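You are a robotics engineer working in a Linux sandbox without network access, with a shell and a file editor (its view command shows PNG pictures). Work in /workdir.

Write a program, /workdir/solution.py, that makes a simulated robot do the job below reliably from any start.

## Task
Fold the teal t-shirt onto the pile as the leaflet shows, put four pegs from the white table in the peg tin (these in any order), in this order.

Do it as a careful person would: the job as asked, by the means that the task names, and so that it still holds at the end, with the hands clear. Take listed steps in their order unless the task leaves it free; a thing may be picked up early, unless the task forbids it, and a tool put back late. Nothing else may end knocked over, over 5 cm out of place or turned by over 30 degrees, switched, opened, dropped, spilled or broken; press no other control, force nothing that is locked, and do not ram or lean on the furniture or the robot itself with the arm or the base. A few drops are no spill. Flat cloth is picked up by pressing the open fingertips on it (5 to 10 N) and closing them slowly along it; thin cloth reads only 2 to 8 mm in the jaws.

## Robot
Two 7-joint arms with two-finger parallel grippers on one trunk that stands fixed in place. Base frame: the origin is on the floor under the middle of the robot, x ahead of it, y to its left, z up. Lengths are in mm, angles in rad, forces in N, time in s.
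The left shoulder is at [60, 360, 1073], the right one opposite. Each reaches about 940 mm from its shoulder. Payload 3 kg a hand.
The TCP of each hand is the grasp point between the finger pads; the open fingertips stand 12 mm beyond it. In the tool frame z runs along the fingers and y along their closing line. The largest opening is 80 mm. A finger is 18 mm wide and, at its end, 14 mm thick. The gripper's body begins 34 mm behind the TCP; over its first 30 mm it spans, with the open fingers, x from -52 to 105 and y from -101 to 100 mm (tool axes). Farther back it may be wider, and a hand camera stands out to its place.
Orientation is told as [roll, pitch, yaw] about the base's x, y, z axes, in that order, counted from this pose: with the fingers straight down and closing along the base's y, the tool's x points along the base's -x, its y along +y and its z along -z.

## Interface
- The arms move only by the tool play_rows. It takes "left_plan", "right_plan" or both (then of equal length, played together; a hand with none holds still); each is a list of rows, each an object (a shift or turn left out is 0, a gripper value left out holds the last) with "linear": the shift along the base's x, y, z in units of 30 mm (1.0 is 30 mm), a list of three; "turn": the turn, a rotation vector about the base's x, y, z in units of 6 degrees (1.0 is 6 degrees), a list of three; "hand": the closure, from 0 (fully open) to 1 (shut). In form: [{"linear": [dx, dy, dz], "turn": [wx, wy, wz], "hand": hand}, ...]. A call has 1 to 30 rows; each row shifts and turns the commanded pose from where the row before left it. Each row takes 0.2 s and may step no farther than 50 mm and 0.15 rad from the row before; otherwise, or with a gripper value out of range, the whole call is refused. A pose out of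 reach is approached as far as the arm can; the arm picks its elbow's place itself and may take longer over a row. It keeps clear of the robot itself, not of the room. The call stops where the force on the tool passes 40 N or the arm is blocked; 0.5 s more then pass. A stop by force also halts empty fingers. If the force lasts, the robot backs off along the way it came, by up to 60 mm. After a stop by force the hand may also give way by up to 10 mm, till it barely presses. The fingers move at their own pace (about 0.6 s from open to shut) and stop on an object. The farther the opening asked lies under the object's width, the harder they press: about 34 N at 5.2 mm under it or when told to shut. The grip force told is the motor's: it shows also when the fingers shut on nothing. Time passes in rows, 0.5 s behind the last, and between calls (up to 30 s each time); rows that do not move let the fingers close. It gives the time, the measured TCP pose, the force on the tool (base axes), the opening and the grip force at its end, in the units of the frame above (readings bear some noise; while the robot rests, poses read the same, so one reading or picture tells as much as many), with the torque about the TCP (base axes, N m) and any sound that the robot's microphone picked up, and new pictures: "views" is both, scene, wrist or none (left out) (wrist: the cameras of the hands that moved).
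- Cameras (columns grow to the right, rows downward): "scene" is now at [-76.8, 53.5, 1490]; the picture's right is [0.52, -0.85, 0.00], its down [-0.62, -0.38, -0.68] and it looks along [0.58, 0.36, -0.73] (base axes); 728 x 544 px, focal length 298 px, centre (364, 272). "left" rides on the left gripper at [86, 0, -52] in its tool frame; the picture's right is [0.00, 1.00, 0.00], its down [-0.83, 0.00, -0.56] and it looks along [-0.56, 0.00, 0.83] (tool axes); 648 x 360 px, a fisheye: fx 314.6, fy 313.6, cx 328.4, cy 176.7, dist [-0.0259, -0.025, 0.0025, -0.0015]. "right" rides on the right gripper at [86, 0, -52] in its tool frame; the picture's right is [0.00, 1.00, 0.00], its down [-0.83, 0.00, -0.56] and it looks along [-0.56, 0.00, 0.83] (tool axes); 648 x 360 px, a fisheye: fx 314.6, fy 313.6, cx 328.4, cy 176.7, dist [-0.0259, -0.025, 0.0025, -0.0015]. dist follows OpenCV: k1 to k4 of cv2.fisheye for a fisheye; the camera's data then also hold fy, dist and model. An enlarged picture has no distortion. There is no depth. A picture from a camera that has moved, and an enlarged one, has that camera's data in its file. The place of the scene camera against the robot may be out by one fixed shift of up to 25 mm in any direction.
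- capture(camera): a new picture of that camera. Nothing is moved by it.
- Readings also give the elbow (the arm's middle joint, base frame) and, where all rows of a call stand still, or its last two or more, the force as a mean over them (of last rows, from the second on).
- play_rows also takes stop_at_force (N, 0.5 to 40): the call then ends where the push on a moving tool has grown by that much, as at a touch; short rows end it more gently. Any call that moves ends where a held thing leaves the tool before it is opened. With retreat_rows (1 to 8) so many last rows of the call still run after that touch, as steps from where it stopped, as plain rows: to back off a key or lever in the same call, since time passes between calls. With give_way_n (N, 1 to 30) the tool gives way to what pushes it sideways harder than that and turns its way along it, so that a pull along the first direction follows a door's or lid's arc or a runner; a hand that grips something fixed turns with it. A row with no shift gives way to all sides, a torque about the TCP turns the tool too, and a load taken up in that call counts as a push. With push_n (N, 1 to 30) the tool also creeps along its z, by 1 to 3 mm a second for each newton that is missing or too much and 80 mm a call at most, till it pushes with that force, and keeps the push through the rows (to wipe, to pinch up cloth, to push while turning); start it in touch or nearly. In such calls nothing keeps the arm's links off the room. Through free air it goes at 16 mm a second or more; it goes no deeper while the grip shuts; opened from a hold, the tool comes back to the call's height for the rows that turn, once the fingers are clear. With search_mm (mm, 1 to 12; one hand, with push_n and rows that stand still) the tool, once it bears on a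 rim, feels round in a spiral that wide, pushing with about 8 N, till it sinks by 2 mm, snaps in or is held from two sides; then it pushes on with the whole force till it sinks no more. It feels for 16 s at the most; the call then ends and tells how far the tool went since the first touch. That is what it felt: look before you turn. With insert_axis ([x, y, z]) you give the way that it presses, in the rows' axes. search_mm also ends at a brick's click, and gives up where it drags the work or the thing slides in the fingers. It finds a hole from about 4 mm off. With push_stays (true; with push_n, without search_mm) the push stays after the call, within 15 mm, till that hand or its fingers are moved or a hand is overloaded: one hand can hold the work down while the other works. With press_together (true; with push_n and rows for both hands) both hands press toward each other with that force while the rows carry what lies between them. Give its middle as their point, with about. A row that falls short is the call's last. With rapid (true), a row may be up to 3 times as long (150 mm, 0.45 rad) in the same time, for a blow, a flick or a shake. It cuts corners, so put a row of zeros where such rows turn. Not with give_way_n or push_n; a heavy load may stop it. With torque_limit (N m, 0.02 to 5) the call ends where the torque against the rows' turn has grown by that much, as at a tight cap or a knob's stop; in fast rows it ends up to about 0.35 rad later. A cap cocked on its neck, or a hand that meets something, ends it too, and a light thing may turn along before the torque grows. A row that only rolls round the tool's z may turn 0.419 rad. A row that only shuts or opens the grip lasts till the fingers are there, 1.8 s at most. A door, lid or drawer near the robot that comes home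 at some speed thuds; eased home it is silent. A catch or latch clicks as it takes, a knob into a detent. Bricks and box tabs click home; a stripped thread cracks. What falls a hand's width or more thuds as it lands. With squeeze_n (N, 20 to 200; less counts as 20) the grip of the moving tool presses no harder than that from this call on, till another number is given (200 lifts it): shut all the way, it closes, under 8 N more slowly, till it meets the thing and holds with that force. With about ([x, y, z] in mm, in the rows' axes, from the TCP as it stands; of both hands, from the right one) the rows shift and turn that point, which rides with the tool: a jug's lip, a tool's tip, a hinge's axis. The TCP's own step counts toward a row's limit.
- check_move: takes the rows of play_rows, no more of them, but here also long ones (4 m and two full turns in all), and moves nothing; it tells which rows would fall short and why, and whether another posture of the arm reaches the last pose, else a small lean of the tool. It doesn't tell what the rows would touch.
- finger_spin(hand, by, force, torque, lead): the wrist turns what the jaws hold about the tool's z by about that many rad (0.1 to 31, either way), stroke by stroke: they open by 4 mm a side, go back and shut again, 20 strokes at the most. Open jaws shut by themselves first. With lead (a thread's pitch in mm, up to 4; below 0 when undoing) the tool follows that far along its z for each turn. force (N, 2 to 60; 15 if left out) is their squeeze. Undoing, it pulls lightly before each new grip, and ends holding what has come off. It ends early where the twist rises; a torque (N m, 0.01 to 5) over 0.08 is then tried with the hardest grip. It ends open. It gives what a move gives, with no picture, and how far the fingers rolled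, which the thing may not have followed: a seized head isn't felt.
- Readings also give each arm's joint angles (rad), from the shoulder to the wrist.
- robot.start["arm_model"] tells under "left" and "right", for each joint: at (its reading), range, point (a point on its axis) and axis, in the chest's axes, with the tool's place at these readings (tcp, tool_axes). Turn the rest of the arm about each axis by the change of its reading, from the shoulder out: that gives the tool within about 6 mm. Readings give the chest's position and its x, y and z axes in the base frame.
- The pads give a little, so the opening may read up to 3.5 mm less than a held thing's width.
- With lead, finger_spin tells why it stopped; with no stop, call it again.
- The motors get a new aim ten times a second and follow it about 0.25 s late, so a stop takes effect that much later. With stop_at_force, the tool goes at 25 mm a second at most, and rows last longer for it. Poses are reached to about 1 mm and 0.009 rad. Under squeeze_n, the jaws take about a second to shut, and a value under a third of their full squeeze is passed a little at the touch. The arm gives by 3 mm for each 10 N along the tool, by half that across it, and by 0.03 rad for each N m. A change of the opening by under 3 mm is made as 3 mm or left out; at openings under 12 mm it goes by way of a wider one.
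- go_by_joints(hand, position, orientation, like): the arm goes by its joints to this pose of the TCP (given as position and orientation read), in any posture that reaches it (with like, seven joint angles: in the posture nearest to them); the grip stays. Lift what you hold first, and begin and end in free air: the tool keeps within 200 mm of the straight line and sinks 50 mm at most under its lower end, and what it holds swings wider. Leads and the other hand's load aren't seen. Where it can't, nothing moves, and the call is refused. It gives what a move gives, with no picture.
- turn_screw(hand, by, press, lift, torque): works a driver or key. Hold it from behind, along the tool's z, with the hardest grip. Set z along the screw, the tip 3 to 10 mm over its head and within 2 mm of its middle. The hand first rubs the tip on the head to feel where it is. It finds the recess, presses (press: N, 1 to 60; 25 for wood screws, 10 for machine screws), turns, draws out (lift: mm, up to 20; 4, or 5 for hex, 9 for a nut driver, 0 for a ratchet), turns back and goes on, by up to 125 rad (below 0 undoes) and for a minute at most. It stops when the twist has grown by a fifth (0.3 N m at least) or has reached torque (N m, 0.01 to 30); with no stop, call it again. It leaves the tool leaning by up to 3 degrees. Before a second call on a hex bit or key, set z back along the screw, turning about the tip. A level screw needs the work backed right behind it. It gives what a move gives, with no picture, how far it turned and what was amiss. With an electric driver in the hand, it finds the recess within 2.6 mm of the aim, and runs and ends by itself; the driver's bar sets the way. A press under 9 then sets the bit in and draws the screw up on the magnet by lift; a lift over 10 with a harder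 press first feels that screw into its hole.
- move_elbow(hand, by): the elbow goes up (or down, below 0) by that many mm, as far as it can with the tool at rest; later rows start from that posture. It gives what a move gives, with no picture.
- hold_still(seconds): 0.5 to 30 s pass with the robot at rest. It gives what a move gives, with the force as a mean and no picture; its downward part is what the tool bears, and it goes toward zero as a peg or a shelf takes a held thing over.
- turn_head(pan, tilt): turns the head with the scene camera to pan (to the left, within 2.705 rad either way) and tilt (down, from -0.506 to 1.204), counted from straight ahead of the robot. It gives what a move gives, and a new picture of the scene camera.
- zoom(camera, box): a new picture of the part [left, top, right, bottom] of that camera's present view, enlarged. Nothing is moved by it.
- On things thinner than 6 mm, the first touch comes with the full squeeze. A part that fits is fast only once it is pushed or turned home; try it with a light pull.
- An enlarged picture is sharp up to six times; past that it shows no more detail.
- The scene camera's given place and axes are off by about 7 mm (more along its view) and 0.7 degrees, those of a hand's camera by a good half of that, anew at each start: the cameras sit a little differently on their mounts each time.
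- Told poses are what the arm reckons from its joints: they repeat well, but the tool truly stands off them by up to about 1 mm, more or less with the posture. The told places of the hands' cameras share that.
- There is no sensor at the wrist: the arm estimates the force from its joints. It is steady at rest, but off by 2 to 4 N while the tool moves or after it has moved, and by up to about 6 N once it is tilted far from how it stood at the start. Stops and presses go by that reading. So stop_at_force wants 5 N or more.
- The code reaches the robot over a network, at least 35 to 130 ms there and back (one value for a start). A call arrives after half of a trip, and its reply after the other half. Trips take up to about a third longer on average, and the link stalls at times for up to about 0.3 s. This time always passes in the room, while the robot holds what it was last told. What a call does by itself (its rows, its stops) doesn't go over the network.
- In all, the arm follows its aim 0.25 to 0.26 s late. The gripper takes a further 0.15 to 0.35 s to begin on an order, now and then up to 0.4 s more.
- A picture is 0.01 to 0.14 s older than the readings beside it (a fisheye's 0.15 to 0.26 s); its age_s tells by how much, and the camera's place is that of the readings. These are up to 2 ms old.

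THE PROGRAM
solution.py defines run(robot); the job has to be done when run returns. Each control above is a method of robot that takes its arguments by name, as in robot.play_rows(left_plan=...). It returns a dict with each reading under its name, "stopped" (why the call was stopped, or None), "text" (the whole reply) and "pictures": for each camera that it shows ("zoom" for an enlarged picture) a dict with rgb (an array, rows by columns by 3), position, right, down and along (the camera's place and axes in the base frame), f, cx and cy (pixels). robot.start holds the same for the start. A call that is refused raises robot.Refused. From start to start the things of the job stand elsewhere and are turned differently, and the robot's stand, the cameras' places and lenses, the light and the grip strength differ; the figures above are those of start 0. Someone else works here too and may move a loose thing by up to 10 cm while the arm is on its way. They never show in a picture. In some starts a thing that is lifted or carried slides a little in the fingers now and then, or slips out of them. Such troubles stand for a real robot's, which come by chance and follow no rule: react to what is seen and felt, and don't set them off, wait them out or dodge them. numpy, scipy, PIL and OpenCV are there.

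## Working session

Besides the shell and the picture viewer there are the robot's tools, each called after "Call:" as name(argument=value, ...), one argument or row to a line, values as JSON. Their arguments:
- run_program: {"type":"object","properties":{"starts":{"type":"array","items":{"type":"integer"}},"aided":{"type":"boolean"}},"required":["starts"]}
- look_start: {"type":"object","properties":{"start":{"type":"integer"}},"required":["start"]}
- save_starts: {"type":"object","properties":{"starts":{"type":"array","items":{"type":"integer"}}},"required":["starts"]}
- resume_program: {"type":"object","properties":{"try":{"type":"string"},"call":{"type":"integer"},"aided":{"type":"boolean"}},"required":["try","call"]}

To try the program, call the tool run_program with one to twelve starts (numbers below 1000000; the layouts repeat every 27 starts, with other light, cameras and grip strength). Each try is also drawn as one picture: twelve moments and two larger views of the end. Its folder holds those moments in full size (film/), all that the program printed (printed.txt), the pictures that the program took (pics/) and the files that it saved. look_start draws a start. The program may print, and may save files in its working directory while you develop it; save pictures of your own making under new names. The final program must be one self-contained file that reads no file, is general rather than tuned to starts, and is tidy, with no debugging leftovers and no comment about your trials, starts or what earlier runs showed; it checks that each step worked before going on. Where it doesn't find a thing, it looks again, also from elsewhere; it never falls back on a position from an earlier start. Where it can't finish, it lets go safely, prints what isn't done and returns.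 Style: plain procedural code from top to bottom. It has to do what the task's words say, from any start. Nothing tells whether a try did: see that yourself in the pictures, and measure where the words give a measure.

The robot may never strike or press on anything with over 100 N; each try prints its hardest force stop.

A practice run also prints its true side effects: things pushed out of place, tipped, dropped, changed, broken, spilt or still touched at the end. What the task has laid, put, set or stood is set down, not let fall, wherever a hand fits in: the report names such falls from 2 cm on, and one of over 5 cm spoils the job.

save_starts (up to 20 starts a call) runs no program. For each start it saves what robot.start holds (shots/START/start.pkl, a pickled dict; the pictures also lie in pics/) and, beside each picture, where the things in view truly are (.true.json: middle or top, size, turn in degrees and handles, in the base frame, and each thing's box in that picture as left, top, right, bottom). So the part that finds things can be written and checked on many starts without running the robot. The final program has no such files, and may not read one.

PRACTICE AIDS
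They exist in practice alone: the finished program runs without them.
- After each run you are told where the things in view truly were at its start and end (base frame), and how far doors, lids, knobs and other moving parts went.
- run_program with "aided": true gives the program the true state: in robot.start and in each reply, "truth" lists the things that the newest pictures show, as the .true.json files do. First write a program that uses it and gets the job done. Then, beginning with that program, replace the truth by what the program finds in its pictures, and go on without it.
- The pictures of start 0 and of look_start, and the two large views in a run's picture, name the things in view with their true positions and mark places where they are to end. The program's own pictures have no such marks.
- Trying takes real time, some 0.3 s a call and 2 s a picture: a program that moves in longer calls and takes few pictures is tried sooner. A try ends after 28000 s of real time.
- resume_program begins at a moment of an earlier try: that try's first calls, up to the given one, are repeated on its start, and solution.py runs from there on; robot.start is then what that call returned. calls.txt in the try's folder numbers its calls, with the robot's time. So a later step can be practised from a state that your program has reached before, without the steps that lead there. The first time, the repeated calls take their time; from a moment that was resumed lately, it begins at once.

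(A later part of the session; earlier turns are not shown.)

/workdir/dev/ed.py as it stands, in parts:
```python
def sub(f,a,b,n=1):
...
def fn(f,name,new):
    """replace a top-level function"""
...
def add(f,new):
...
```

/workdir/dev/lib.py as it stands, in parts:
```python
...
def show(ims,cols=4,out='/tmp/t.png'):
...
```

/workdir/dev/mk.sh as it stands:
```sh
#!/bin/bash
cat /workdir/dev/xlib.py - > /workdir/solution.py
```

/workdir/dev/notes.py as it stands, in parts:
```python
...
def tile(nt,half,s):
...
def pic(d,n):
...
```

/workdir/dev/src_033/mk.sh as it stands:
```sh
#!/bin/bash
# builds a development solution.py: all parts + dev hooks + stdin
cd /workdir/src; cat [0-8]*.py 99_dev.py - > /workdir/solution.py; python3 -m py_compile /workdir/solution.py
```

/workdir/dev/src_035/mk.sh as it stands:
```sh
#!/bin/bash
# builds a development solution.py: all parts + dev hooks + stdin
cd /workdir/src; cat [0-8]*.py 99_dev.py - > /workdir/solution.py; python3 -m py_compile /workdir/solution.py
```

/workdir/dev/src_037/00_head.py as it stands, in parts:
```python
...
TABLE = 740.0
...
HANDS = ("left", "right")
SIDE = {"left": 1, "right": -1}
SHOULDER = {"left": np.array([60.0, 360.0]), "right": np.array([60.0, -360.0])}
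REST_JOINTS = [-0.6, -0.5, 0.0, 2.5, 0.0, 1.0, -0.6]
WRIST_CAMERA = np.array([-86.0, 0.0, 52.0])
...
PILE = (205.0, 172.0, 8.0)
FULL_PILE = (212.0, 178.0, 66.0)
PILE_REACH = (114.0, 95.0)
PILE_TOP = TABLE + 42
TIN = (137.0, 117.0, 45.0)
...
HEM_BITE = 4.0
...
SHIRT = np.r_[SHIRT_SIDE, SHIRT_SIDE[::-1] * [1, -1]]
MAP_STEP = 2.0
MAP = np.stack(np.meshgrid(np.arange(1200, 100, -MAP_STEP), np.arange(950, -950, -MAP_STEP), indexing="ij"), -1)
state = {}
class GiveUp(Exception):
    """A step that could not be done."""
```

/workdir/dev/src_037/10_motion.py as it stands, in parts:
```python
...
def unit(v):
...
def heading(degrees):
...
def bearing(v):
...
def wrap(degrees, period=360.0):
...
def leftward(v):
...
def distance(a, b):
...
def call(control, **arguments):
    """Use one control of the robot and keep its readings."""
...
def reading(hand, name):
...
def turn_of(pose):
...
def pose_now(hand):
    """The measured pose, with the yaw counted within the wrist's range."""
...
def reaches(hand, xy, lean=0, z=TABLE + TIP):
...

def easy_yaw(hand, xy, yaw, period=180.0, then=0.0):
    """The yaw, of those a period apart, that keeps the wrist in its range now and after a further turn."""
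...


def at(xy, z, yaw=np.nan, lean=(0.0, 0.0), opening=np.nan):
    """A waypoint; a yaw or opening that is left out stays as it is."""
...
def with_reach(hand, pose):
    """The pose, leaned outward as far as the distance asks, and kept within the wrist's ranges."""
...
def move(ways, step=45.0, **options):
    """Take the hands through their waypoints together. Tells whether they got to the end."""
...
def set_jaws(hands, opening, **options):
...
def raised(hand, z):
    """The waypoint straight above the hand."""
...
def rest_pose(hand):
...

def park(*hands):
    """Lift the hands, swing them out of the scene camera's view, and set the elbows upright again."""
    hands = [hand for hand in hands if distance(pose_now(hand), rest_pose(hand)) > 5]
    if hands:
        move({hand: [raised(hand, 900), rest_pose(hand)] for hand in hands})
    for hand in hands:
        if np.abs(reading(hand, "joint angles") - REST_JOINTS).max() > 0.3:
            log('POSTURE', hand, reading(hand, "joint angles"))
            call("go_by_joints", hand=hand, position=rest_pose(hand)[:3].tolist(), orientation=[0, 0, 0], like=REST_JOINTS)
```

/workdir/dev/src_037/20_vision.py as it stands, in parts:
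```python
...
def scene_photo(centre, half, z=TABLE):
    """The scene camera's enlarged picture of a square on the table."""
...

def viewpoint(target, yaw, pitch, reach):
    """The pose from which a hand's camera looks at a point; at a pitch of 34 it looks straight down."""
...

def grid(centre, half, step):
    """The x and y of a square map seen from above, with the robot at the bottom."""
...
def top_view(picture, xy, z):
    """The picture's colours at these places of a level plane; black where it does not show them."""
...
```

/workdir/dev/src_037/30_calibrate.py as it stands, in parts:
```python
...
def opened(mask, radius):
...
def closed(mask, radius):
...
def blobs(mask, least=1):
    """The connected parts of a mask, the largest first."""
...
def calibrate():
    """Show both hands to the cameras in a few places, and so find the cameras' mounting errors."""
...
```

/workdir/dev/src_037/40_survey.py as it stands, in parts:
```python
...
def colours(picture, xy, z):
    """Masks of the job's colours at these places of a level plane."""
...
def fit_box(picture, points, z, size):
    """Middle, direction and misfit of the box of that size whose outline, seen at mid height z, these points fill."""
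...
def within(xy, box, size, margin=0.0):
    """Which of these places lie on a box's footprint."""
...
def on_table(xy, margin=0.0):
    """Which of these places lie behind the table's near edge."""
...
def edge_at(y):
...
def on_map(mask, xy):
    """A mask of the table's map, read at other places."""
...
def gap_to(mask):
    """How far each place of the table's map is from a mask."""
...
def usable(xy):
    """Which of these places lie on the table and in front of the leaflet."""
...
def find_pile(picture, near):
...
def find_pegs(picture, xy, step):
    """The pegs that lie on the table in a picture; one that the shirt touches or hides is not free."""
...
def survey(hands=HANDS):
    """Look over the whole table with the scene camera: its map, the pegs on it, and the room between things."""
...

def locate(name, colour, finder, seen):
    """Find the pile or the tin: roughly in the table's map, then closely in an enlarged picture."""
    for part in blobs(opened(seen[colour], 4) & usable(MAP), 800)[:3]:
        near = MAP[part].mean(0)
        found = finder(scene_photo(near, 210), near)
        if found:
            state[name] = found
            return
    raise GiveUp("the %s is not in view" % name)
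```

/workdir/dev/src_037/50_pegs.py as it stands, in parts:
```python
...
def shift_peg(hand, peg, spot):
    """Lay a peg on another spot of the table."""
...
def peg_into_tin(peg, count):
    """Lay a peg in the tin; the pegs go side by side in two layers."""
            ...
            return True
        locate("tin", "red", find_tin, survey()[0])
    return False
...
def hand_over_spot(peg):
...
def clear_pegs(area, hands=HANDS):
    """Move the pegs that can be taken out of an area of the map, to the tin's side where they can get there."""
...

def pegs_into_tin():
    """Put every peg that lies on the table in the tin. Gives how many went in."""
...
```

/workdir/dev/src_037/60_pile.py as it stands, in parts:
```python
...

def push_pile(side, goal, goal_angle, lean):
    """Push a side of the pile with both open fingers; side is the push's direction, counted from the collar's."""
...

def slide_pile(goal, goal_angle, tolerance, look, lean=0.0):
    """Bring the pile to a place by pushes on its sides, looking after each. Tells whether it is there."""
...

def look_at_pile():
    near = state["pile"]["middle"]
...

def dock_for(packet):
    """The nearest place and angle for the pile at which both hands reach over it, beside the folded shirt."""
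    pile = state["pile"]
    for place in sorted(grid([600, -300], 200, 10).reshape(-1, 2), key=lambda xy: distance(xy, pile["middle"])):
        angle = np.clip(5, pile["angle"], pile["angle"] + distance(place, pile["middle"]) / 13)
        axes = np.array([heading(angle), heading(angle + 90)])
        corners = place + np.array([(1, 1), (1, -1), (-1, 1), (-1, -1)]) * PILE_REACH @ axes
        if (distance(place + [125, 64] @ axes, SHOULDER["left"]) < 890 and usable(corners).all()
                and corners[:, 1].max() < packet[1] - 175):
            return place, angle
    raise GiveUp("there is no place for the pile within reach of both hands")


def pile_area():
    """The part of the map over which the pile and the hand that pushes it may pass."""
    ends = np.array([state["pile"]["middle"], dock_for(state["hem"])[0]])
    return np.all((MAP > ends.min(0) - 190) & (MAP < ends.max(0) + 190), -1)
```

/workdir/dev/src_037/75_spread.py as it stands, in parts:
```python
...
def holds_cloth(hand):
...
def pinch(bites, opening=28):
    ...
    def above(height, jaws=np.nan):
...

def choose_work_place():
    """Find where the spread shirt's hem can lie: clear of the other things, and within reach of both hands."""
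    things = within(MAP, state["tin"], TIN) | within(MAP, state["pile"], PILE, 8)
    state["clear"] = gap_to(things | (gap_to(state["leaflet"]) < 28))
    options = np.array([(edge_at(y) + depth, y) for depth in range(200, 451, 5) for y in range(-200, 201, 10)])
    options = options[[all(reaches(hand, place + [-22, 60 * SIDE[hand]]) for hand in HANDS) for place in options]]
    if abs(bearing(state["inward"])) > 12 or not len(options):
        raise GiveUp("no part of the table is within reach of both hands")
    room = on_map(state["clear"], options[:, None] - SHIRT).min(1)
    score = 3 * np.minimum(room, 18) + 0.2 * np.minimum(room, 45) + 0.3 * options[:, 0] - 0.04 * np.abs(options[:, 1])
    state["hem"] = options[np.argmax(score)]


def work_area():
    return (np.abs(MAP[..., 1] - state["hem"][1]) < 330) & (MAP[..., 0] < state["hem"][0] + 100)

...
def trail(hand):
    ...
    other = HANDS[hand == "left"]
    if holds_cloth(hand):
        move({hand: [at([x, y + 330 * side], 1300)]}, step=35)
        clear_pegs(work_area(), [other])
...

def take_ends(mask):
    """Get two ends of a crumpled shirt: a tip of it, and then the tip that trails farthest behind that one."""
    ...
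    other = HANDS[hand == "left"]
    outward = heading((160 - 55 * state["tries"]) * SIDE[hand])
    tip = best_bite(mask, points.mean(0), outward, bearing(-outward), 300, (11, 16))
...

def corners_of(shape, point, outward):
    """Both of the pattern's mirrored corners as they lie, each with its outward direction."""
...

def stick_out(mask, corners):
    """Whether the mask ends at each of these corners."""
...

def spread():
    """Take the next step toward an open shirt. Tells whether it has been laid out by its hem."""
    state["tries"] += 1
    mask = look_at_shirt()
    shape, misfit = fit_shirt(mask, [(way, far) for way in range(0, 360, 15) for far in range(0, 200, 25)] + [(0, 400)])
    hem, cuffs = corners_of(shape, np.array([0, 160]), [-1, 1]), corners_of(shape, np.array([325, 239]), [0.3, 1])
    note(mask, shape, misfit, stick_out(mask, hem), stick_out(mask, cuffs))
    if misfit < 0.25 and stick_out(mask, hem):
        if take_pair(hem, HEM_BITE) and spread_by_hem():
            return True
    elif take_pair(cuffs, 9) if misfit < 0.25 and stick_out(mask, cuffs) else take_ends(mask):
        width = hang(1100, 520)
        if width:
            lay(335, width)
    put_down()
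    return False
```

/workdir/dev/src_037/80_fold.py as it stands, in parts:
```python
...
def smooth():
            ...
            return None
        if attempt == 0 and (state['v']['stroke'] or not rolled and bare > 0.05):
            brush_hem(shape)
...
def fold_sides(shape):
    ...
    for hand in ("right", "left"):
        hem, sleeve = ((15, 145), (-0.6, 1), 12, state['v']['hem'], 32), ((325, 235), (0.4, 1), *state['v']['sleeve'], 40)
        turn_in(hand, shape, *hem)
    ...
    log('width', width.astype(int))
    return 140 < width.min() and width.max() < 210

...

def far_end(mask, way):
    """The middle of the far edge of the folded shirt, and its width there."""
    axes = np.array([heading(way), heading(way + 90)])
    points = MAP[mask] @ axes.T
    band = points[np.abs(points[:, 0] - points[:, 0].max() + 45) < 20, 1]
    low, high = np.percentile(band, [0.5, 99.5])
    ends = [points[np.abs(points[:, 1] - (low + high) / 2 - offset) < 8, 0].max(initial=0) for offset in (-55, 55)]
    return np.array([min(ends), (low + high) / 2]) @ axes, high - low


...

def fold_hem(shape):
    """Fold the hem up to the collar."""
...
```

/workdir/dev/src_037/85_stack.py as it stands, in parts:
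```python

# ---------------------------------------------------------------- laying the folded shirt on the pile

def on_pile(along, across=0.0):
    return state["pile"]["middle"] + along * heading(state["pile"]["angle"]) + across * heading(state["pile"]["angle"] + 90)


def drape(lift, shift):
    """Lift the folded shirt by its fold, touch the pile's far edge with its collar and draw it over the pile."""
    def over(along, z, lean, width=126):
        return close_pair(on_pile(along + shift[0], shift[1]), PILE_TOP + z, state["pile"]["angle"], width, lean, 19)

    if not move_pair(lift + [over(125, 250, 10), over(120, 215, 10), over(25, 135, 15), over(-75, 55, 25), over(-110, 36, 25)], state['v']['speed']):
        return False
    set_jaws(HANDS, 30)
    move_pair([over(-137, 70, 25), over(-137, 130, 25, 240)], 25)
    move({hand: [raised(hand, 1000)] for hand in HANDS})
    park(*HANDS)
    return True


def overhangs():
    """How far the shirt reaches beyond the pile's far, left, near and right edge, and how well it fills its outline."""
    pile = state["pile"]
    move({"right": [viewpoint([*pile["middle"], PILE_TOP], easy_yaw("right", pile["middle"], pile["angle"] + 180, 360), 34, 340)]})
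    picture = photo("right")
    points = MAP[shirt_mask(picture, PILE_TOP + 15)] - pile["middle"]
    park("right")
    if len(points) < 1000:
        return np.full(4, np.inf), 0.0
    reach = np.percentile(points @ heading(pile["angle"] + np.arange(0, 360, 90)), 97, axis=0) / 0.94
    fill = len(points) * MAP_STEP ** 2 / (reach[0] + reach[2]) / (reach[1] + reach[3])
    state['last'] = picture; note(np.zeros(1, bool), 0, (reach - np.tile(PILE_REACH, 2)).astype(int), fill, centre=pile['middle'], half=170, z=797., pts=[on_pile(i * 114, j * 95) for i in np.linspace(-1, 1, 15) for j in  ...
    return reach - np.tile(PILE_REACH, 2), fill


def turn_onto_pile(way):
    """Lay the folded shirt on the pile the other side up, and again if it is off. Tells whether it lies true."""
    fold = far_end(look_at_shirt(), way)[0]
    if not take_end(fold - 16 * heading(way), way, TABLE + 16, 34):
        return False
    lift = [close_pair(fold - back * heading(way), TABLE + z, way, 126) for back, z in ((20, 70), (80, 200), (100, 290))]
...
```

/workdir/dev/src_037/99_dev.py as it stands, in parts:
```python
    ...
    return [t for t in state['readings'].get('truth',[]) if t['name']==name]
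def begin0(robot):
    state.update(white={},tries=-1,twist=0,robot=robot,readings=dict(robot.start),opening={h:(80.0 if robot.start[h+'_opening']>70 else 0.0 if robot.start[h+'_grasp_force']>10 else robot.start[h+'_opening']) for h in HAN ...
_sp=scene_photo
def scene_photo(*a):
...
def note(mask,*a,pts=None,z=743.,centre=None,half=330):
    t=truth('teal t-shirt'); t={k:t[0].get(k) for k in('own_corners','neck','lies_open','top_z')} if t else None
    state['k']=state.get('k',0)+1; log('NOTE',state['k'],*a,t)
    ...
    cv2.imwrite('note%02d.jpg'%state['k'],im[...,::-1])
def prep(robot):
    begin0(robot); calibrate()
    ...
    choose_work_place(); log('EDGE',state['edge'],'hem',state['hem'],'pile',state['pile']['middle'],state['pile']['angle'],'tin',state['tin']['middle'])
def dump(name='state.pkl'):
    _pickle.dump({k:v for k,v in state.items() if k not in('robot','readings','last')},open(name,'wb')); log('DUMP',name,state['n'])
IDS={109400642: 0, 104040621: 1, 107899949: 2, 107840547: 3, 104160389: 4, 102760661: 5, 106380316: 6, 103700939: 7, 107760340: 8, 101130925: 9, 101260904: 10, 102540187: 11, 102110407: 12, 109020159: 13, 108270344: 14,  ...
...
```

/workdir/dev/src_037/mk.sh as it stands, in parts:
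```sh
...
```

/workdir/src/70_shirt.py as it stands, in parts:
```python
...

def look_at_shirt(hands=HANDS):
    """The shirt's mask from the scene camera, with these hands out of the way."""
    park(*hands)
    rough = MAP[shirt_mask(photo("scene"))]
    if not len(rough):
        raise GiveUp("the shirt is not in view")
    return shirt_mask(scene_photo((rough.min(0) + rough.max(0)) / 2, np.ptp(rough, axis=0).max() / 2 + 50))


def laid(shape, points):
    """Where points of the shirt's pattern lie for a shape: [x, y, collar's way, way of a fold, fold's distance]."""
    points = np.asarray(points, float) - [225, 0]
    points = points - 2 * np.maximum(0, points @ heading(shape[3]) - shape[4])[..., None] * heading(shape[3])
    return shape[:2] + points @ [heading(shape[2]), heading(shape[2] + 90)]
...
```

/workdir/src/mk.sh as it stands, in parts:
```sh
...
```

```bash
cd /workdir/dev; python3 - <<'E'
from ed import *
# ---- motion / vision
fn('10_motion.py','park','''
def park(*hands):
    """Lift the hands, swing them out of the scene camera's view, and set the elbows upright again."""
    hands = [hand for hand in hands if distance(pose_now(hand), rest_pose(hand)) > 5]
    if hands:
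        move({hand: [raised(hand, 900), rest_pose(hand)] for hand in hands})
    for hand in hands:
        if np.abs(reading(hand, "joint angles") - REST_JOINTS).max() > 0.3:
            try:
                call("go_by_joints", hand=hand, position=rest_pose(hand)[:3].tolist(), orientation=[0, 0, 0], like=REST_JOINTS)
            except state["robot"].Refused:
                call("move_elbow", hand=hand, by=200)
''')
fn('20_vision.py','viewpoint','''
def viewpoint(xy, z, yaw):
    """The pose that puts a hand's camera at a place, with a view from straight below it on toward the yaw."""
    pose = at(xy, z, yaw, -12 * heading(yaw))
    pose[:3] -= turn_of(pose).apply(WRIST_CAMERA)
    return pose


def views_from_above():
    """Pictures of the table from the hands' cameras, for what the scene camera does not show."""
    pictures = []
    for y in (220, 560):
        move({hand: [raised(hand, 1100), viewpoint([edge_at(y * SIDE[hand]) + 60, y * SIDE[hand]], 1200, 0)] for hand in HANDS})
        pictures += [photo(hand) for hand in HANDS]
    park(*HANDS)
    return pictures
''')
fn('40_survey.py','locate','''
def locate(name, colour, finder, seen):
    """Find the pile or the tin: roughly in the table's map and then in an enlarged picture, or else from above."""
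    for part in blobs(opened(seen[colour], 4) & usable(MAP), 800)[:3]:
        near = MAP[part].mean(0)
        found = finder(scene_photo(near, 210), near)
        if found:
            return found
    for picture in views_from_above():
        for part in blobs(opened(colours(picture, MAP, TABLE)[colour], 4) & usable(MAP), 800)[:3]:
            found = finder(picture, MAP[part].mean(0))
            if found:
                return found
    raise GiveUp("the %s is not in view" % name)
''')
sub('50_pegs.py','        locate("tin", "red", find_tin, survey()[0])','        state["tin"] = locate("tin", "red", find_tin, survey()[0])')
fn('50_pegs.py','pegs_into_tin','''
def loose_pegs(expected):
    """The pegs on the table; if some are expected and the scene camera shows none, they are sought from above."""
    seen, pegs = survey()
    state["tin"] = locate("tin", "red", find_tin, seen)

    def whole(found):
        return [peg for peg in found if peg["misfit"] < 12 and not within(peg["middle"], state["tin"], TIN)]

    if expected and not whole(pegs):
        pegs = [peg for picture in views_from_above() for peg in find_pegs(picture, MAP, MAP_STEP) if peg["free"]]
    return whole(pegs)


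def pegs_into_tin():
    """Put the pegs in the tin; those on the far side of the table are first laid within the left hand's reach."""
    count = 0
    for _ in range(20):
        pegs = loose_pegs(count < 4)
        if not pegs:
            break
        peg = max(pegs, key=lambda other: other["middle"][1])
        if reaches("left", peg["middle"], 15):
            count += peg_into_tin(peg, count)
        elif reaches("right", peg["middle"], 25) and hand_over_spot(peg) is not None:
            shift_peg("right", peg, hand_over_spot(peg))
        else:
            break
    if count < 4 or pegs:
        raise GiveUp("%d were laid in it and %d are seen on the table" % (count, len(pegs)))
''')
# ---- pile
fn('60_pile.py','pusher','''
def pusher(middle, direction, back, yaw):
    """The right hand's pose against a side of the pile, as low as its body lets it go over the pile's edge."""
    lean = 20 * state["loaded"] * heading(direction)
    pose = with_reach("right", at(middle - back * heading(direction), TABLE + 17, yaw, lean, 80))
    cos, sin = heading(max(0.0, -pose[4:6] @ heading(direction)))
    pose[2] = max(pose[2], PILE_TOP + 3 - 34 * cos + 52 * sin)
    return pose
''')
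fn('60_pile.py','push_pile','''
def push_pile(side, goal, goal_angle):
    """Push a side of the pile with both open fingers; side is the push's direction, counted from the collar's."""
    middle, direction = state["pile"]["middle"], state["pile"]["angle"] + side
    slant = np.clip(wrap(bearing(goal - middle) - direction), -14, 14)
    shift = (goal - middle) @ heading(direction) / heading(slant)[0] * heading(direction + slant)
    turn = np.clip(wrap(goal_angle - state["pile"]["angle"]), *np.linalg.norm(shift) / np.array([-9, 9]))
    back, gap = PILE_REACH[side % 180 // 90] + 7 + 5 * state["loaded"], 20 + 10 * state["loaded"]
    leans = state["loaded"] or not reaches("right", middle - (back + gap) * heading(direction))
    yaw = easy_yaw("right", middle, direction, 360 if leans else 180, turn)
    start = pusher(middle, direction, back + gap, yaw)
    move({"right": [raised("right", 900), at(start, 900, yaw, opening=80), np.r_[start[:2], TABLE + 80, start[3:]]]})
    if move({"right": [start]}, stop_at_force=12):
        move({"right": [pusher(middle + share * shift, direction + share * turn, back, yaw + share * turn)
                        for share in np.linspace(0, 1, 6)]}, step=10)
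    last = pose_now("right")
    last[:2] -= gap * heading(direction + turn)
    move({"right": [last, np.r_[last[:2], TABLE + 90, last[3:]], at(last, 900)]}, step=30)
    park("right")
''')
fn('60_pile.py','slide_pile','''
def find_full_pile():
    """Find the pile with the teal shirt on it, near where it was."""
    pile = state["pile"]
    picture, xy = scene_photo(pile["middle"], 360, PILE_TOP), grid(pile["middle"], 420, 2.0)
    seen = colours(picture, xy, TABLE + FULL_PILE[2] / 2)
    parts = blobs(closed(opened((seen["teal"] | seen["yellow"] | seen["red"]) & ~on_map(state["leaflet"], xy), 1), 2), 5000)
    if not parts:
        raise GiveUp("the pile is not in view")
    found = fit_box(picture, xy[max(parts, key=lambda part: np.sum(part & seen["teal"]))], TABLE + FULL_PILE[2] / 2, FULL_PILE)
    return dict(found, angle=pile["angle"] + wrap(found["angle"] - pile["angle"], 90))


def look_at_pile():
    near = state["pile"]["middle"]
    found = find_full_pile() if state["loaded"] else find_pile(scene_photo(near, 330), near)
    state["pile"] = found or locate("pile", "yellow", find_pile, survey()[0])


def slide_pile(goal, goal_angle, tolerance):
    """Bring the pile to a place by pushes on its sides, looking after each. Gives how far from it it ends."""
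    look_at_pile()
    for _ in range(7):
        pile = state["pile"]
        if distance(pile["middle"], goal) < tolerance:
            break
        lengths = {side: (goal - pile["middle"]) @ heading(pile["angle"] + side) for side in (180, 270, 90, 0)}
        side = next(side for side in lengths if lengths[side] > max(0.6 * tolerance, 0.27 * max(lengths.values())))
        push_pile(side, goal, goal_angle)
        look_at_pile()
        log('PILE', side, state['pile']['middle'], state['pile']['angle'], [(t['centre'], t['yaw']) for n in ('yellow', 'red') for t in truth('folded %s t-shirt' % n)])
    return distance(state["pile"]["middle"], goal)
''')
s=open('/workdir/src/60_pile.py').read()
i=s.index('def look_at_pile():',s.index('def slide_pile')); s=s[:i]+'''def dock_for(packet):
    """The nearest place and angle for the pile at which both hands reach over it, beside the folded shirt,
    and how far to the left the shirt has to go for that."""
    pile = state["pile"]
    places = sorted(grid([620, -300], 220, 10).reshape(-1, 2), key=lambda xy: distance(xy, pile["middle"]))
    for aside in range(0, 200, 40):
        for place in places:
            angle = np.clip(5, pile["angle"], pile["angle"] + distance(place, pile["middle"]) / 13)
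            axes = np.array([heading(angle), heading(angle + 90)])
            corners = place + np.array([(1, 1), (1, -1), (-1, 1), (-1, -1)]) * PILE_REACH @ axes
            if (distance(place + [125, 64] @ axes, SHOULDER["left"]) < 890
                    and corners[:, 1].max() < packet[1] + aside - 175 and usable(corners).all()):
                return place, angle, aside
    raise GiveUp("there is no place for the pile within reach of both hands")


def pile_area():
    """The part of the map over which the pile and the hand that pushes it may pass."""
    ends = np.array([state["home"]["middle"], dock_for(state["hem"])[0]])
    return np.all((MAP > ends.min(0) - 190) & (MAP < ends.max(0) + 190), -1)
'''
open('/workdir/src/60_pile.py','w').write(s)
# ---- shirt
fn('70_shirt.py','look_at_shirt','''
def look_at_shirt(hands=HANDS):
    """The shirt's mask from the scene camera, with these hands out of the way; else it is sought from above."""
    park(*hands)
    rough = MAP[shirt_mask(photo("scene"))]
    if not len(rough) and hands == HANDS:
        rough = np.concatenate([MAP[shirt_mask(picture)] for picture in views_from_above()])
    if len(rough):
        mask = shirt_mask(scene_photo((rough.min(0) + rough.max(0)) / 2, np.ptp(rough, axis=0).max() / 2 + 50))
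        if mask.any():
            return mask
    raise GiveUp("the shirt is not in view")
''')
fn('75_spread.py','corners_of','')
fn('75_spread.py','stick_out','')
add('70_shirt.py','''
def free_cuffs(mask):
    """The sleeves' ends, each with its outward direction, if the shirt's outline shows both."""
    shape, misfit = fit_shirt(mask, [(way, far) for way in range(0, 360, 15) for far in range(0, 200, 25)] + [(0, 400)])
    points, cuffs = MAP[mask], []
    for side in (1, -1):
        cuff, inner = laid(shape, [(325, 239 * side), (319, 220 * side)])
        beyond = (points[np.linalg.norm(points - cuff, axis=1) < 90] - cuff) @ unit(cuff - inner)
        if misfit < 0.25 and len(beyond) and -45 < beyond.max() < 30:
            cuffs.append((cuff, unit(cuff - inner)))
    return cuffs if len(cuffs) == 2 else None
''')
sub('75_spread.py','55 * state["tries"]','55 * (len(state["steps"]) - 1)')
fn('75_spread.py','spread','''
def spread():
    """Take the next step toward an open shirt, but not one that has just failed twice.
    Tells whether the shirt has been laid out by its hem."""
    mask, steps = look_at_shirt(), state["steps"]
    hem = straight_hem(mask) if steps[-2:] != ["hem"] * 2 else None
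    cuffs = free_cuffs(mask) if not hem and steps[-2:] != ["cuffs"] * 2 else None
    steps.append("hem" if hem else "cuffs" if cuffs else "ends")
    note(mask, 0, steps[-1], pts=[c[0] + [i, j] for c in hem or cuffs or [] for i in (-3, 0, 3) for j in (-3, 0, 3)])
    if hem:
        if take_pair(hem, HEM_BITE) and spread_by_hem():
            return True
    elif take_pair(cuffs, 9) if cuffs else take_ends(mask):
        width = hang(1100, 520)
        if width:
            lay(335, width)
    put_down()
    return False
''')
fn('75_spread.py','choose_work_place','''
def choose_work_place():
    """Find where the spread shirt's hem can lie: clear of the other things, and within reach of both hands.
    Only on a far table is it put where the hands have to lean to reach it."""
    things = within(MAP, state["tin"], TIN) | within(MAP, state["pile"], PILE, 8)
    state["clear"] = gap_to(things | (gap_to(state["leaflet"]) < 28))
    options = [(edge_at(y) + depth, y) for depth in range(200, 451, 5) for y in range(-200, 201, 10)]
    options = np.array([place for place in options if both_reach(np.add(place, [-22, 0]), 60)
                        or not on_table(place, 390) and edge_at(0) > 455 and both_reach(np.add(place, [-12, 0]), 10, 40)])
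    if abs(bearing(state["inward"])) > 12 or not len(options):
        raise GiveUp("no part of the table is within reach of both hands")
    room = on_map(state["clear"], options[:, None] - SHIRT).min(1)
    score = 3 * np.minimum(room, 18) + 0.2 * np.minimum(room, 45) + 0.3 * options[:, 0] - 0.04 * np.abs(options[:, 1])
    state["hem"] = options[np.argmax(score)]
''')
sub('10_motion.py','def easy_yaw','''def both_reach(xy, aside, lean=0):
    """Whether each hand reaches a place that far to its own side of this one."""
    return all(reaches(hand, [xy[0], xy[1] + aside * SIDE[hand]], lean) for hand in HANDS)


def easy_yaw''')
# ---- fold
sub('80_fold.py',"(state['v']['stroke'] or not rolled and bare > 0.05)","not rolled and bare > 0.05")
sub('80_fold.py','''12, state['v']['hem'], 32), ((325, 235), (0.4, 1), *state['v']['sleeve'], 40)''','''18, state['v'][hand][0], 32), ((325, 235), (0.4, 1), *state['v'][hand][1:], 40)''')
sub('80_fold.py','return 140 < width.min() and width.max() < 210','return 120 < width.min() and width.max() < 200')
fn('80_fold.py','far_end','''
def far_end(mask, way):
    """The middle of the far edge of the folded shirt."""
    axes = np.array([heading(way), heading(way + 90)])
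    points = MAP[mask] @ axes.T
    across = np.percentile(points[np.abs(points[:, 0] - points[:, 0].max() + 45) < 20, 1], [0.5, 99.5]).mean()
    ends = [points[np.abs(points[:, 1] - across - offset) < 8, 0].max(initial=0) for offset in (-55, 55)]
    return np.array([min(ends), across]) @ axes
''')
fn('80_fold.py','take_end','''
def bring_together(place, way):
    """Bring both hands over a place, ready to go down side by side."""
    move({hand: [raised(hand, 900), pose] for hand, pose in close_pair(place, 900, way, 240).items()})


def slide_shirt(place, way, z, shift):
    """Press the open fingertips of both hands on the shirt and slide it over the table."""
    def over(share, height):
        poses = close_pair(place + share * np.asarray(shift), z + height, way, 124)
        return {hand: [np.r_[pose[:6], 32]] for hand, pose in poses.items()}

    bring_together(place, way)
    move(over(0, 50))
    move(over(0, 12), step=30)
    if move(over(0, 0), step=6):
        move(over(1, 0), step=10)
    move({hand: [raised(hand, 880)] for hand in HANDS}, step=30)


def take_end(end, way, z, opening):
    """Pinch the far end of the folded shirt with both hands side by side."""
    for depth in (16, 24, 30):
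        bring_together(end - depth * heading(way), way)
        if pinch(close_pair(end - depth * heading(way), z - (depth - 16) / 8, way, 124), opening):
            return True
        let_go(*HANDS)
    return False
''')
fn('80_fold.py','fold_hem','''
def draw_within_reach(way):
    """Slide the strip toward the robot till both hands can pinch its hem upright. Gives the hem's middle."""
    for _ in range(3):
        hem = far_end(look_at_shirt(), way)
        too_far = next(back for back in range(0, 400, 5) if both_reach(hem - (back + 4) * heading(way), 62))
        if too_far == 0:
            break
        slide_shirt(hem - (too_far + 15) * heading(way), way, TABLE + 14, -(too_far + 8) * heading(way))
    return hem


def fold_hem(shape):
    """Fold the hem up to the collar; a collar that hangs far over the table's edge is first drawn back onto it."""
    way = wrap(shape[2] - 180)
    hem = draw_within_reach(way)
    along, first = heading(way), 0
    collar = laid(shape, [444, 0]) + min(0, (hem - laid(shape, [0, 0])) @ along + 10) * along
    if not take_end(hem, way, TABLE + 14, 28):
        return False
    starts = {hand: pose_now(hand) for hand in HANDS}
    if not on_table(collar, -75):
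        if not move_pair([close_pair(hem, TABLE + z, way, 124, 15) for z in (60, 230)], 25):
            return False
        mask = shirt_mask(scene_photo(collar + 150 * along, 220))
        seen = (MAP[mask] - collar) @ along
        drawn_up = np.percentile(seen, 0.3) if len(seen) else 100.0
        note(mask, 0, drawn_up)
        collar, first = collar + drawn_up * along, 4
        starts = close_pair(collar + 428 * along, TABLE + 29, way, 124)
    ends = close_pair(collar + 44 * along, TABLE + 50, way, 124, 20)
    arcs = list(zip(*(arc(starts[hand], ends[hand], 135, 10) for hand in HANDS)))
    held = move_pair([dict(zip(HANDS, poses)) for poses in arcs[first:]], 25)
    let_go(*HANDS, opening=34)
    mask = look_at_shirt()
    length, width = np.ptp(np.percentile(MAP[mask] @ np.array([along, leftward(along)]).T, [1, 99], axis=0), axis=0)
    note(mask, 0, length, width)
    return held and 195 < length < 250 and 150 < width < 205


def fold():
    """Spread the shirt and fold it, afresh if a step goes wrong. Gives the direction from its collar to its fold."""
    for _ in range(state['v']['spreads']):
        clear_pegs(work_area() | pile_area())
        shape = smooth() if spread() else None
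        if shape is not None and fold_sides(shape) and fold_hem(shape):
            return wrap(shape[2] - 180)
        put_down()
    raise GiveUp("it would not lie flat for folding")
''')
open('/workdir/src/85_stack.py','w').write('''

# ---------------------------------------------------------------- laying the folded shirt on the pile

def on_pile(along, across=0.0):
    return state["pile"]["middle"] + along * heading(state["pile"]["angle"]) + across * heading(state["pile"]["angle"] + 90)


def bring_pile(way):
    """Slide the pile to where both hands reach over it, and the folded shirt aside if it is in the way."""
    for _ in range(3):
        middle = MAP[look_at_shirt()].mean(0)
        place, angle, aside = dock_for(middle)
        log('dock', place, angle, aside)
        if not aside:
            break
        slide_shirt(middle, way, TABLE + 20, [0, aside + 10])
    return slide_pile(place, angle, 15) < 35


def turn_onto_pile(way):
    """Lift the folded shirt by its fold, touch the pile's far edge with its collar and draw it over the pile."""
    def over(along, z, lean, width=126):
        return close_pair(on_pile(along), PILE_TOP + z, state["pile"]["angle"], width, lean, 19)

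    end = far_end(look_at_shirt(), way)
    if not take_end(end, way, TABLE + 16, 34):
        return False
    lift = [close_pair(end - back * heading(way), TABLE + z, way, 126) for back, z in ((20, 70), (80, 200), (100, 295))]
    if not move_pair(lift + [over(125, 258, 10), over(120, 222, 10), over(25, 135, 15), over(-75, 55, 25), over(-110, 36, 25)], 35):
        return False
    set_jaws(HANDS, 30)
    move({hand: [over(-137, 70, 25)[hand], over(-137, 130, 25, 240)[hand]] for hand in HANDS}, step=25)
    move({hand: [raised(hand, 1000)] for hand in HANDS})
    park(*HANDS)
    return True


def outline_on_pile():
    """The places that the shirt and its flower cover, counted along and across the pile from its middle.
    The hand's camera looks from above two opposite corners, so that it sees straight down every side."""
    pile, places = state["pile"], grid([0, 0], 200, 1.0)
    xy = on_pile(places[..., :1], places[..., 1:])
    teal, flower = np.zeros((2, *places.shape[:2]), bool)
    for sign in (-1, 1):
        corner = on_pile(*np.multiply(sign, PILE_REACH))
        yaw = easy_yaw("right", corner, pile["angle"] + 90 + 90 * sign, 360)
        move({"right": [raised("right", 1000), viewpoint(corner, PILE_TOP + 320, yaw)]})
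        seen = colours(photo("right"), xy, PILE_TOP + 18)
        half = (sign * (places / PILE_REACH).sum(-1) >= 0) & on_table(xy, -25)
        teal |= seen["teal"] & half
        flower |= seen["cream"] & half
        state.setdefault('views', {})[sign] = top_view(photo("right") if 0 else state['photo'], xy, PILE_TOP + 18) * half[..., None]
    park("right")
    parts = blobs(opened(teal, 2))
    shirt = ndimage.binary_fill_holes(parts[0]) if parts else teal
    note_pile(shirt)
    return places[shirt], places[flower & shirt]


def misfit_on_pile():
    """How far the shirt is from the pile's size and edges and from being square, as a share of what the leaflet allows."""
    points, flower = outline_on_pile()
    if len(points) < 20000 or len(flower) < 500:
        return np.inf
    sides = []
    for way in (0, 90, 180, 270):
        out, along = points @ heading(way), points @ heading(way + 90)
        sides.append([out[np.abs(along - place) < 3].max(initial=0) for place in np.linspace(*np.percentile(along, [6, 94]), 25)])
    edges = np.percentile(sides, 80, axis=1) - np.tile(PILE_REACH, 2)
    bulges = np.max(sides, axis=1) - np.percentile(sides, 80, axis=1)
    askew = abs(flower[:, 1].mean() - points[:, 1].mean())
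    fill = len(points) / (edges[0] + edges[2] + 2 * PILE_REACH[0]) / (edges[1] + edges[3] + 2 * PILE_REACH[1])
    log('ONPILE edges', edges, 'bulges', bulges, 'askew', askew, 'fill', 100 * fill)
    return max(np.abs(edges).max() / 17, np.abs(edges[:2] + edges[2:]).max() / 17, bulges[1:].max() / 10, askew / 17, (1 - fill) / 0.1)


def take_off_pile():
    """Carry whatever of the shirt lies on the pile back to the work place."""
    for _ in range(3):
        park(*HANDS)
        mask = shirt_mask(scene_photo(state["pile"]["middle"], 260, PILE_TOP), PILE_TOP + 12)
        points = MAP[opened(mask, 8) & within(MAP, state["pile"], PILE, -10)]
        state["loaded"] = len(points) > 0
        if not state["loaded"]:
            return
        place = points[np.argmin(np.linalg.norm(points - points.mean(0), axis=1))]
        move({"right": [at(place, 920, easy_yaw("right", place, 0))]})
        if pinch({"right": at(place, PILE_TOP + 16, pose_now("right")[3])}, 40):
            goal = [edge_at(state["hem"][1]) + 190, state["hem"][1] + 50]
            move({"right": [raised("right", 1260), at(goal, 1260), at(goal, 830)]}, step=40)
        let_go("right")
    raise GiveUp("it could not be taken off the pile again")


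def shirt_onto_pile():
    """Fold the shirt onto the pile and slide the pile back to its place; a shirt that does not lie true is folded afresh."""
    choose_work_place()
    home = state["home"]
    for allowed in state['v']['allowed']:
        way = fold()
        state["loaded"] = bring_pile(way) and turn_onto_pile(way)
        put_down()
        misfit = misfit_on_pile() if state["loaded"] else np.inf
        log('MISFIT', 100 * misfit)
        if misfit > allowed or not state["loaded"]:
            take_off_pile()
        if slide_pile(home["middle"], home["angle"], 20) > 40:
            raise GiveUp("the pile could not be slid back to its place")
        if state["loaded"]:
            break
    if misfit > 1.4:
        raise GiveUp("it does not lie true on the pile")
''')
open('/workdir/src/89_run.py','w').write('''

# ---------------------------------------------------------------- the job

def look_around():
    """Get to know the cameras, the table and the things on it."""
    calibrate()
    seen = survey()[0]
    state["pile"] = state["home"] = locate("pile", "yellow", find_pile, seen)
    state["tin"] = locate("tin", "red", find_tin, seen)


def run(robot):
    state.clear()
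    state.update(robot=robot, readings=dict(robot.start), opening=dict.fromkeys(HANDS, 80.0), white={}, steps=[], loaded=False,
                 mounts={camera: np.zeros(6) for camera in ("scene", *HANDS)})
    setup(robot)
    try:
        look_around()
    except (GiveUp, robot.Refused) as trouble:
        print("Neither the shirt nor the pegs are done: %s." % trouble)
        return
    for step, name in ((shirt_onto_pile, "The shirt is not folded onto the pile"), (pegs_into_tin, "The pegs are not all in the tin")):
        try:
            step()
        except (GiveUp, robot.Refused) as trouble:
            print("%s: %s." % (name, trouble))
            put_down()
        after(step)
    park(*HANDS)
''')
sub('75_spread.py','''        if holds_cloth(hand):
            place =''','''        if holds_cloth(hand) and "hem" in state:
            place =''')
s=open('/workdir/src/99_dev.py').read()
s=s.replace("('own_corners','neck','lies_open','top_z')","('own_corners','corners','neck','top_z')")
i=s.index('def begin0'); j=s.index('_sp=scene_photo'); s=s[:i]+s[j:]
i=s.index('def prep'); j=s.index('def dump'); s=s[:i]+s[j:]
s=s.replace("not in('robot','readings','last')","not in('robot','readings','last','photo','views')")
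s+='''_ph=photo
def photo(*a):
    state['photo']=_ph(*a); return state['photo']
def note_pile(shirt):
    state['k']=state.get('k',0)+1; im=np.maximum(state['views'][1],state['views'][-1]).astype(np.uint8)
    scene_photo(state['pile']['middle'],170,790); t=truth('teal t-shirt'); y=truth('folded yellow t-shirt')
    ax=np.array([heading(state['pile']['angle']),heading(state['pile']['angle']+90)]).T
    rel=lambda P:[np.r_[(np.array(p[:2])-state['pile']['middle'])@ax,p[2]].round().astype(int).tolist() for p in P]
    if t: log('TRUE',state['k'],'corners',rel(t[0]['corners']),'own',rel(t[0]['own_corners']),'neck',rel([t[0]['neck']]),t[0]['top_z'],'yellow',rel([q['centre'] for q in y]),[round(wrap(q['yaw']+90-state['pile']['angle'],180)) for q in y])
    _pickle.dump(dict(shirt=np.packbits(shirt),t=t,y=y,pile=state['pile']),open('pile%02d.pkl'%state['k'],'wb'))
    cv2.rectangle(im,(105,86),(295,314),(255,0,0),1); cv2.imwrite('note%02d.jpg'%state['k'],im[30:-30,30:-30,::-1])
    note(np.zeros(1,bool),centre=state['pile']['middle'],half=170,z=795.)
def after(step):
    log('AFTER',step.__name__,'hem',state.get('hem'),'edge',state['edge'],'home',state['home']['middle'],state['home']['angle'],'pile',state['pile']['middle'],state['pile']['angle'])
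    if step is shirt_onto_pile and 'hem' in state:
        scene_photo(state['pile']['middle'],170,790); note(np.zeros(1,bool),centre=state['pile']['middle'],half=170,z=795.); dump()
'''
open('/workdir/src/99_dev.py','w').write(s)
E
cat > /tmp/run_full.py <<'E'
def setup(robot):
    k=ident(robot)
    state['v']=dict(spreads=5,allowed=(np.inf,),**[dict(right=(-12,285,4),left=(-28,275,0)),dict(right=(-20,280,0),left=(-20,280,0)),dict(right=(-5,295,5),left=(-30,270,-5))][k%3]); log(k,state['v'])
E
cd ../src; ./mk.sh < /tmp/run_full.py; cat 60_pile.py | sed -n 30,100p; grep -n "tries" *.py
```

```text
    park("right")


def find_full_pile():
    """Find the pile with the teal shirt on it, near where it was."""
    pile = state["pile"]
    picture, xy = scene_photo(pile["middle"], 360, PILE_TOP), grid(pile["middle"], 420, 2.0)
    seen = colours(picture, xy, TABLE + FULL_PILE[2] / 2)
    parts = blobs(closed(opened((seen["teal"] | seen["yellow"] | seen["red"]) & ~on_map(state["leaflet"], xy), 1), 2), 5000)
    if not parts:
        raise GiveUp("the pile is not in view")
    found = fit_box(picture, xy[max(parts, key=lambda part: np.sum(part & seen["teal"]))], TABLE + FULL_PILE[2] / 2, FULL_PILE)
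    return dict(found, angle=pile["angle"] + wrap(found["angle"] - pile["angle"], 90))


def look_at_pile():
    near = state["pile"]["middle"]
    found = find_full_pile() if state["loaded"] else find_pile(scene_photo(near, 330), near)
    state["pile"] = found or locate("pile", "yellow", find_pile, survey()[0])


def slide_pile(goal, goal_angle, tolerance):
    """Bring the pile to a place by pushes on its sides, looking after each. Gives how far from it it ends."""
    look_at_pile()
    for _ in range(7):
        pile = state["pile"]
        if distance(pile["middle"], goal) < tolerance:
            break
        lengths = {side: (goal - pile["middle"]) @ heading(pile["angle"] + side) for side in (180, 270, 90, 0)}
        side = next(side for side in lengths if lengths[side] > max(0.6 * tolerance, 0.27 * max(lengths.values())))
        push_pile(side, goal, goal_angle)
        look_at_pile()
        log('PILE', side, state['pile']['middle'], state['pile']['angle'], [(t['centre'], t['yaw']) for n in ('yellow', 'red') for t in truth('folded %s t-shirt' % n)])
    return distance(state["pile"]["middle"], goal)


def dock_for(packet):
    """The nearest place and angle for the pile at which both hands reach over it, beside the folded shirt,
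    and how far to the left the shirt has to go for that."""
    pile = state["pile"]
    places = sorted(grid([620, -300], 220, 10).reshape(-1, 2), key=lambda xy: distance(xy, pile["middle"]))
    for aside in range(0, 200, 40):
        for place in places:
            angle = np.clip(5, pile["angle"], pile["angle"] + distance(place, pile["middle"]) / 13)
            axes = np.array([heading(angle), heading(angle + 90)])
            corners = place + np.array([(1, 1), (1, -1), (-1, 1), (-1, -1)]) * PILE_REACH @ axes
            if (distance(place + [125, 64] @ axes, SHOULDER["left"]) < 890
                    and corners[:, 1].max() < packet[1] + aside - 175 and usable(corners).all()):
                return place, angle, aside
    raise GiveUp("there is no place for the pile within reach of both hands")


def pile_area():
    """The part of the map over which the pile and the hand that pushes it may pass."""
    ends = np.array([state["home"]["middle"], dock_for(state["hem"])[0]])
    return np.all((MAP > ends.min(0) - 190) & (MAP < ends.max(0) + 190), -1)
```

```bash
cd /workdir/dev; python3 - <<'E'
from ed import *
fn('80_fold.py','draw_within_reach','''
def draw_within_reach(way):
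    """Slide the strip toward the robot till both hands can pinch its hem upright. Gives the hem's middle."""
    for _ in range(3):
        hem = far_end(look_at_shirt(), way)
        too_far = next((back for back in range(0, 200, 5) if both_reach(hem - (back + 16) * heading(way), 62, 5)), 200)
        if too_far == 0:
            break
        place = hem - (hem[0] - edge_at(hem[1]) - too_far - 50) * heading(way)
        slide_shirt(place, way, TABLE + 16, -(too_far + 15) * heading(way))
    return hem
''')
E
cat t_sv.py; cat sv.py | head -30
```

```text
from lib import *
import lib,time
np.set_printoptions(suppress=True,precision=0,linewidth=170)
def fake(s):
    d=loadsv(s); state.clear(); zero(); state['white']={}; state['overview']=d['shots'][0]; learn_white(state['overview'])
    seen=[x for p in d['shots'] if p['tag']=='scenepad' for x in sightings(p,p['pose'])]
    if seen: fit_mount('scene',seen)
    lib.park=lambda *a:None
    lib.scene_photo=lambda c,h,z=0: d['shots'][1+int(np.argmin(np.abs(c[1]-np.array([480,0,-480]))))]
if __name__=='__main__':
  ims=[]
  for s in map(int,sys.argv[1:]):
    fake(s); t=time.time(); seen,pegs=survey(); locate('pile','yellow',find_pile,seen); locate('tin','red',find_tin,seen); t=time.time()-t
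    th=things(s)
    def err(b):
        q=min(th,key=lambda t:distance(t.get('centre',t.get('top')),b['middle'])+(99 if 'red' in t['name'] or 'teal' in t['name'] else 0)); e=b['middle']-q.get('centre',q.get('top'))[:2]
        return f"({e[0]:.0f},{e[1]:.0f},{wrap(b['angle']-q['yaw']-(90 if 'yell' in q['name'] else 0),180):.0f}|{b['misfit']:.1f}{'' if b.get('free',1) else 'X'})"
    lf=MAP[state['leaflet']&(np.abs(MAP[...,1])<200)]
    print(s,'%.1fs'%t,'edge',state['edge'][0].round(),round(bearing(state['inward'])),'leaf',lf[:,0].min() if len(lf) else None,'pile',state['pile']['middle'],state['pile']['angle'],err(state['pile']),'tin',state['tin']['middle'],err(state['tin']),'pegs',*map(err,pegs))
    im=top_view(state['overview'],MAP,740.).copy(); im[state['leaflet']]//=2; im[state['room']>50,1]=220; im[np.abs((MAP-state['edge'])@state['inward'])<2]=(255,0,0); ims.append(im[::2,::2])
  show(ims,4)
import pickle,cv2,numpy as np
def loadsv(s,run='010'):
    d=pickle.load(open(f'/workdir/runs/{run}_start{s}/data.pkl','rb'))
    for c in d['shots']: c['rgb']=cv2.imdecode(c.pop('jpg'),1)
    th={}
    for t in d['truth']: th[(t['name'],tuple(t.get('centre',t.get('top'))))]=t
    d['things']=list(th.values())
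    return d
SS=[0,25,2,6,8,9,10,12,13,15,20,24]
```

```bash
cd /workdir/dev; sed -i "s/locate('pile','yellow',find_pile,seen); locate('tin','red',find_tin,seen)/state['pile']=state['home']=locate('pile','yellow',find_pile,seen); state['tin']=locate('tin','red',find_tin,seen)/" t_sv.py; ls ../runs/*/data.pkl | sed 's/.*runs.//; s/.data.pkl//' | tr '\n' ' '; cat > t_wp.py <<'E'
from t_sv import *
ims=[]
for s in map(int,sys.argv[1:]):
    try: fake(s)
    except Exception as e: continue
    seen,pegs=survey(); state['pile']=state['home']=locate('pile','yellow',find_pile,seen); state['tin']=locate('tin','red',find_tin,seen)
    im=top_view(state['overview'],MAP,740.).copy(); P=lambda q:tuple(((MAP[0,0]-q)/2)[::-1].astype(int).tolist())
    try:
        choose_work_place(); d=dock_for(state['hem']); print(s,'edge',state['edge'][0].round(),round(bearing(state['inward'])),'hem',state['hem'],'room',on_map(state['clear'],state['hem']-SHIRT).min().round(),'pile',state['pile']['middle'],state['pile']['angle'],'dock',d[0],round(d[1]),d[2])
        for q in state['hem']-SHIRT: cv2.circle(im,P(q),1,(255,0,0),-1)
        cv2.polylines(im,[np.array([P(d[0]+np.array(c)*PILE_REACH@np.array([heading(d[1]),heading(d[1]+90)])) for c in[(1,1),(1,-1),(-1,-1),(-1,1)]])],True,(0,0,255),2)
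    except GiveUp as e: print(s,e)
    cv2.putText(im,str(s),(5,50),0,2,(255,255,0),3); ims.append(im[::2,::2])
show(ims,4)
E
python3 t_wp.py $(seq 0 26)
```

```text
010_start0 010_start10 010_start12 010_start13 010_start15 010_start2 010_start20 010_start24 010_start25 010_start6 010_start8 010_start9 029_start1 029_start11 029_start14 029_start16 029_start17 029_start3 029_start4 029_start5 029_start7 030_start18 030_start19 030_start21 030_start22 030_start23 030_start26 1 edge 388.0 1 hem [803.  10.] room 46.0 pile [ 652. -351.] -9.0 dock [ 590. -290.] -2 0
3 edge 440.0 1 hem [805.   0.] room 62.0 pile [ 658. -404.] -14.0 dock [ 570. -310.] -4 0
4 edge 382.0 -1 hem [777.   0.] room 20.0 pile [ 606. -457.] -1.0 dock [ 530. -380.] 5 0
5 edge 399.0 0 hem [804.   0.] room 62.0 pile [ 695. -374.] -21.0 dock [ 570. -290.] -9 0
7 edge 380.0 1 hem [775.   0.] room 22.0 pile [ 665. -319.] 16.0 dock [ 640. -300.] 16 0
11 edge 371.0 0 hem [776.   0.] room 20.0 pile [ 702. -484.] 27.0 dock [ 600. -390.] 27 0
14 edge 368.0 0 hem [753.   0.] room 20.0 pile [ 768. -334.] 2.0 dock [ 620. -290.] 5 0
16 edge 386.0 0 hem [746.   0.] room 18.0 pile [ 668. -457.] 28.0 dock [ 600. -390.] 28 0
17 edge 425.0 0 hem [790.   0.] room 20.0 pile [ 620. -522.] 13.0 dock [ 560. -380.] 13 0
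18 edge 383.0 0 hem [733.   0.] room 19.0 pile [ 734. -321.] -4.0 dock [ 620. -290.] 5 0
19 edge 382.0 0 hem [773.  40.] room 20.0 pile [ 746. -283.] -31.0 dock [ 570. -270.] -17 0
21 edge 383.0 0 hem [733.   0.] room 20.0 pile [ 595. -378.] -7.0 dock [ 570. -320.] -2 0
22 edge 477.0 0 hem [827.   0.] room 20.0 pile [ 668. -390.] -8.0 dock [ 600. -290.] 1 0
23 edge 527.0 0 hem [867.   0.] room 18.0 pile [ 752. -541.] 8.0 dock [ 660. -250.] 8 40
26 edge 433.0 0 hem [808.   0.] room 42.0 pile [ 632. -334.] 27.0 dock [ 630. -330.] 27 0
```

```bash
cd /workdir/src; ./mk.sh < /tmp/run_full.py; cd ../dev; cat > names.py <<'E'
import ast,builtins,sys,symtable
src=open(sys.argv[1] if len(sys.argv)>1 else '/workdir/solution.py').read(); top=symtable.symtable(src,'s','exec')
defined={s.get_name() for s in top.get_symbols() if s.is_assigned() or s.is_imported() or s.is_namespace()}|set(dir(builtins))
used=set()
def walk(t):
    for s in t.get_symbols():
        if s.is_referenced() and (s.is_global() or t is top):
            used.add(s.get_name())
            if s.get_name() not in defined: print('undefined',s.get_name(),'in',t.get_name())
    for c in t.get_children(): walk(c)
walk(top); print('unused',sorted(defined-used-set(dir(builtins))))
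# argument counts
tree=ast.parse(src); defs={n.name:n for n in tree.body if isinstance(n,ast.FunctionDef)}
for n in ast.walk(tree):
    if isinstance(n,ast.Call) and isinstance(n.func,ast.Name) and n.func.id in defs and not any(isinstance(a,ast.Starred) for a in n.args):
        a=defs[n.func.id].args; lo=len(a.args)-len(a.defaults); hi=99 if a.vararg else len(a.args)
        if not lo<=len(n.args)+len([k for k in n.keywords if k.arg in [x.arg for x in a.args]])<=hi: print('args?',n.func.id,n.lineno)
E
python3 names.py; cat > t_pile.py <<'E'
import sys,os; sys.path.insert(0,'/workdir'); os.chdir('/tmp')
from notes import pic
import solution as S, pickle, numpy as np
d='/workdir/runs/037_start21'; S.state.update(pickle.load(open(d+'/laid.pkl','rb'))); S.state['readings']=dict(time=0)
n=[int(l.split()[0]) for l in open(d+'/calls.txt') if 'capture' in l and 'right' in l][-1]
p=pic(d,n); S._ph=lambda *a:p; S.move=lambda *a,**k:print(a); S.park=lambda *a:None; S.raised=lambda *a:0
print(S.misfit_on_pile()); print(open('log.txt').read()[-300:])
E
python3 t_pile.py
```

```text
unused ['run']Traceback (most recent call last):
  File "/workdir/dev/t_pile.py", line 5, in <module>
    n=[int(l.split()[0]) for l in open(d+'/calls.txt') if 'capture' in l and 'right' in l][-1]
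      ~~~~~~~~~~~~~~~~~~~~~~~~~~~~~~~~~~~~~~~~~~~~~~~~~~~~~~~~~~~~~~~~~~~~~~~~~~~~~~~~~~~~^^^^
IndexError: list index out of range
```

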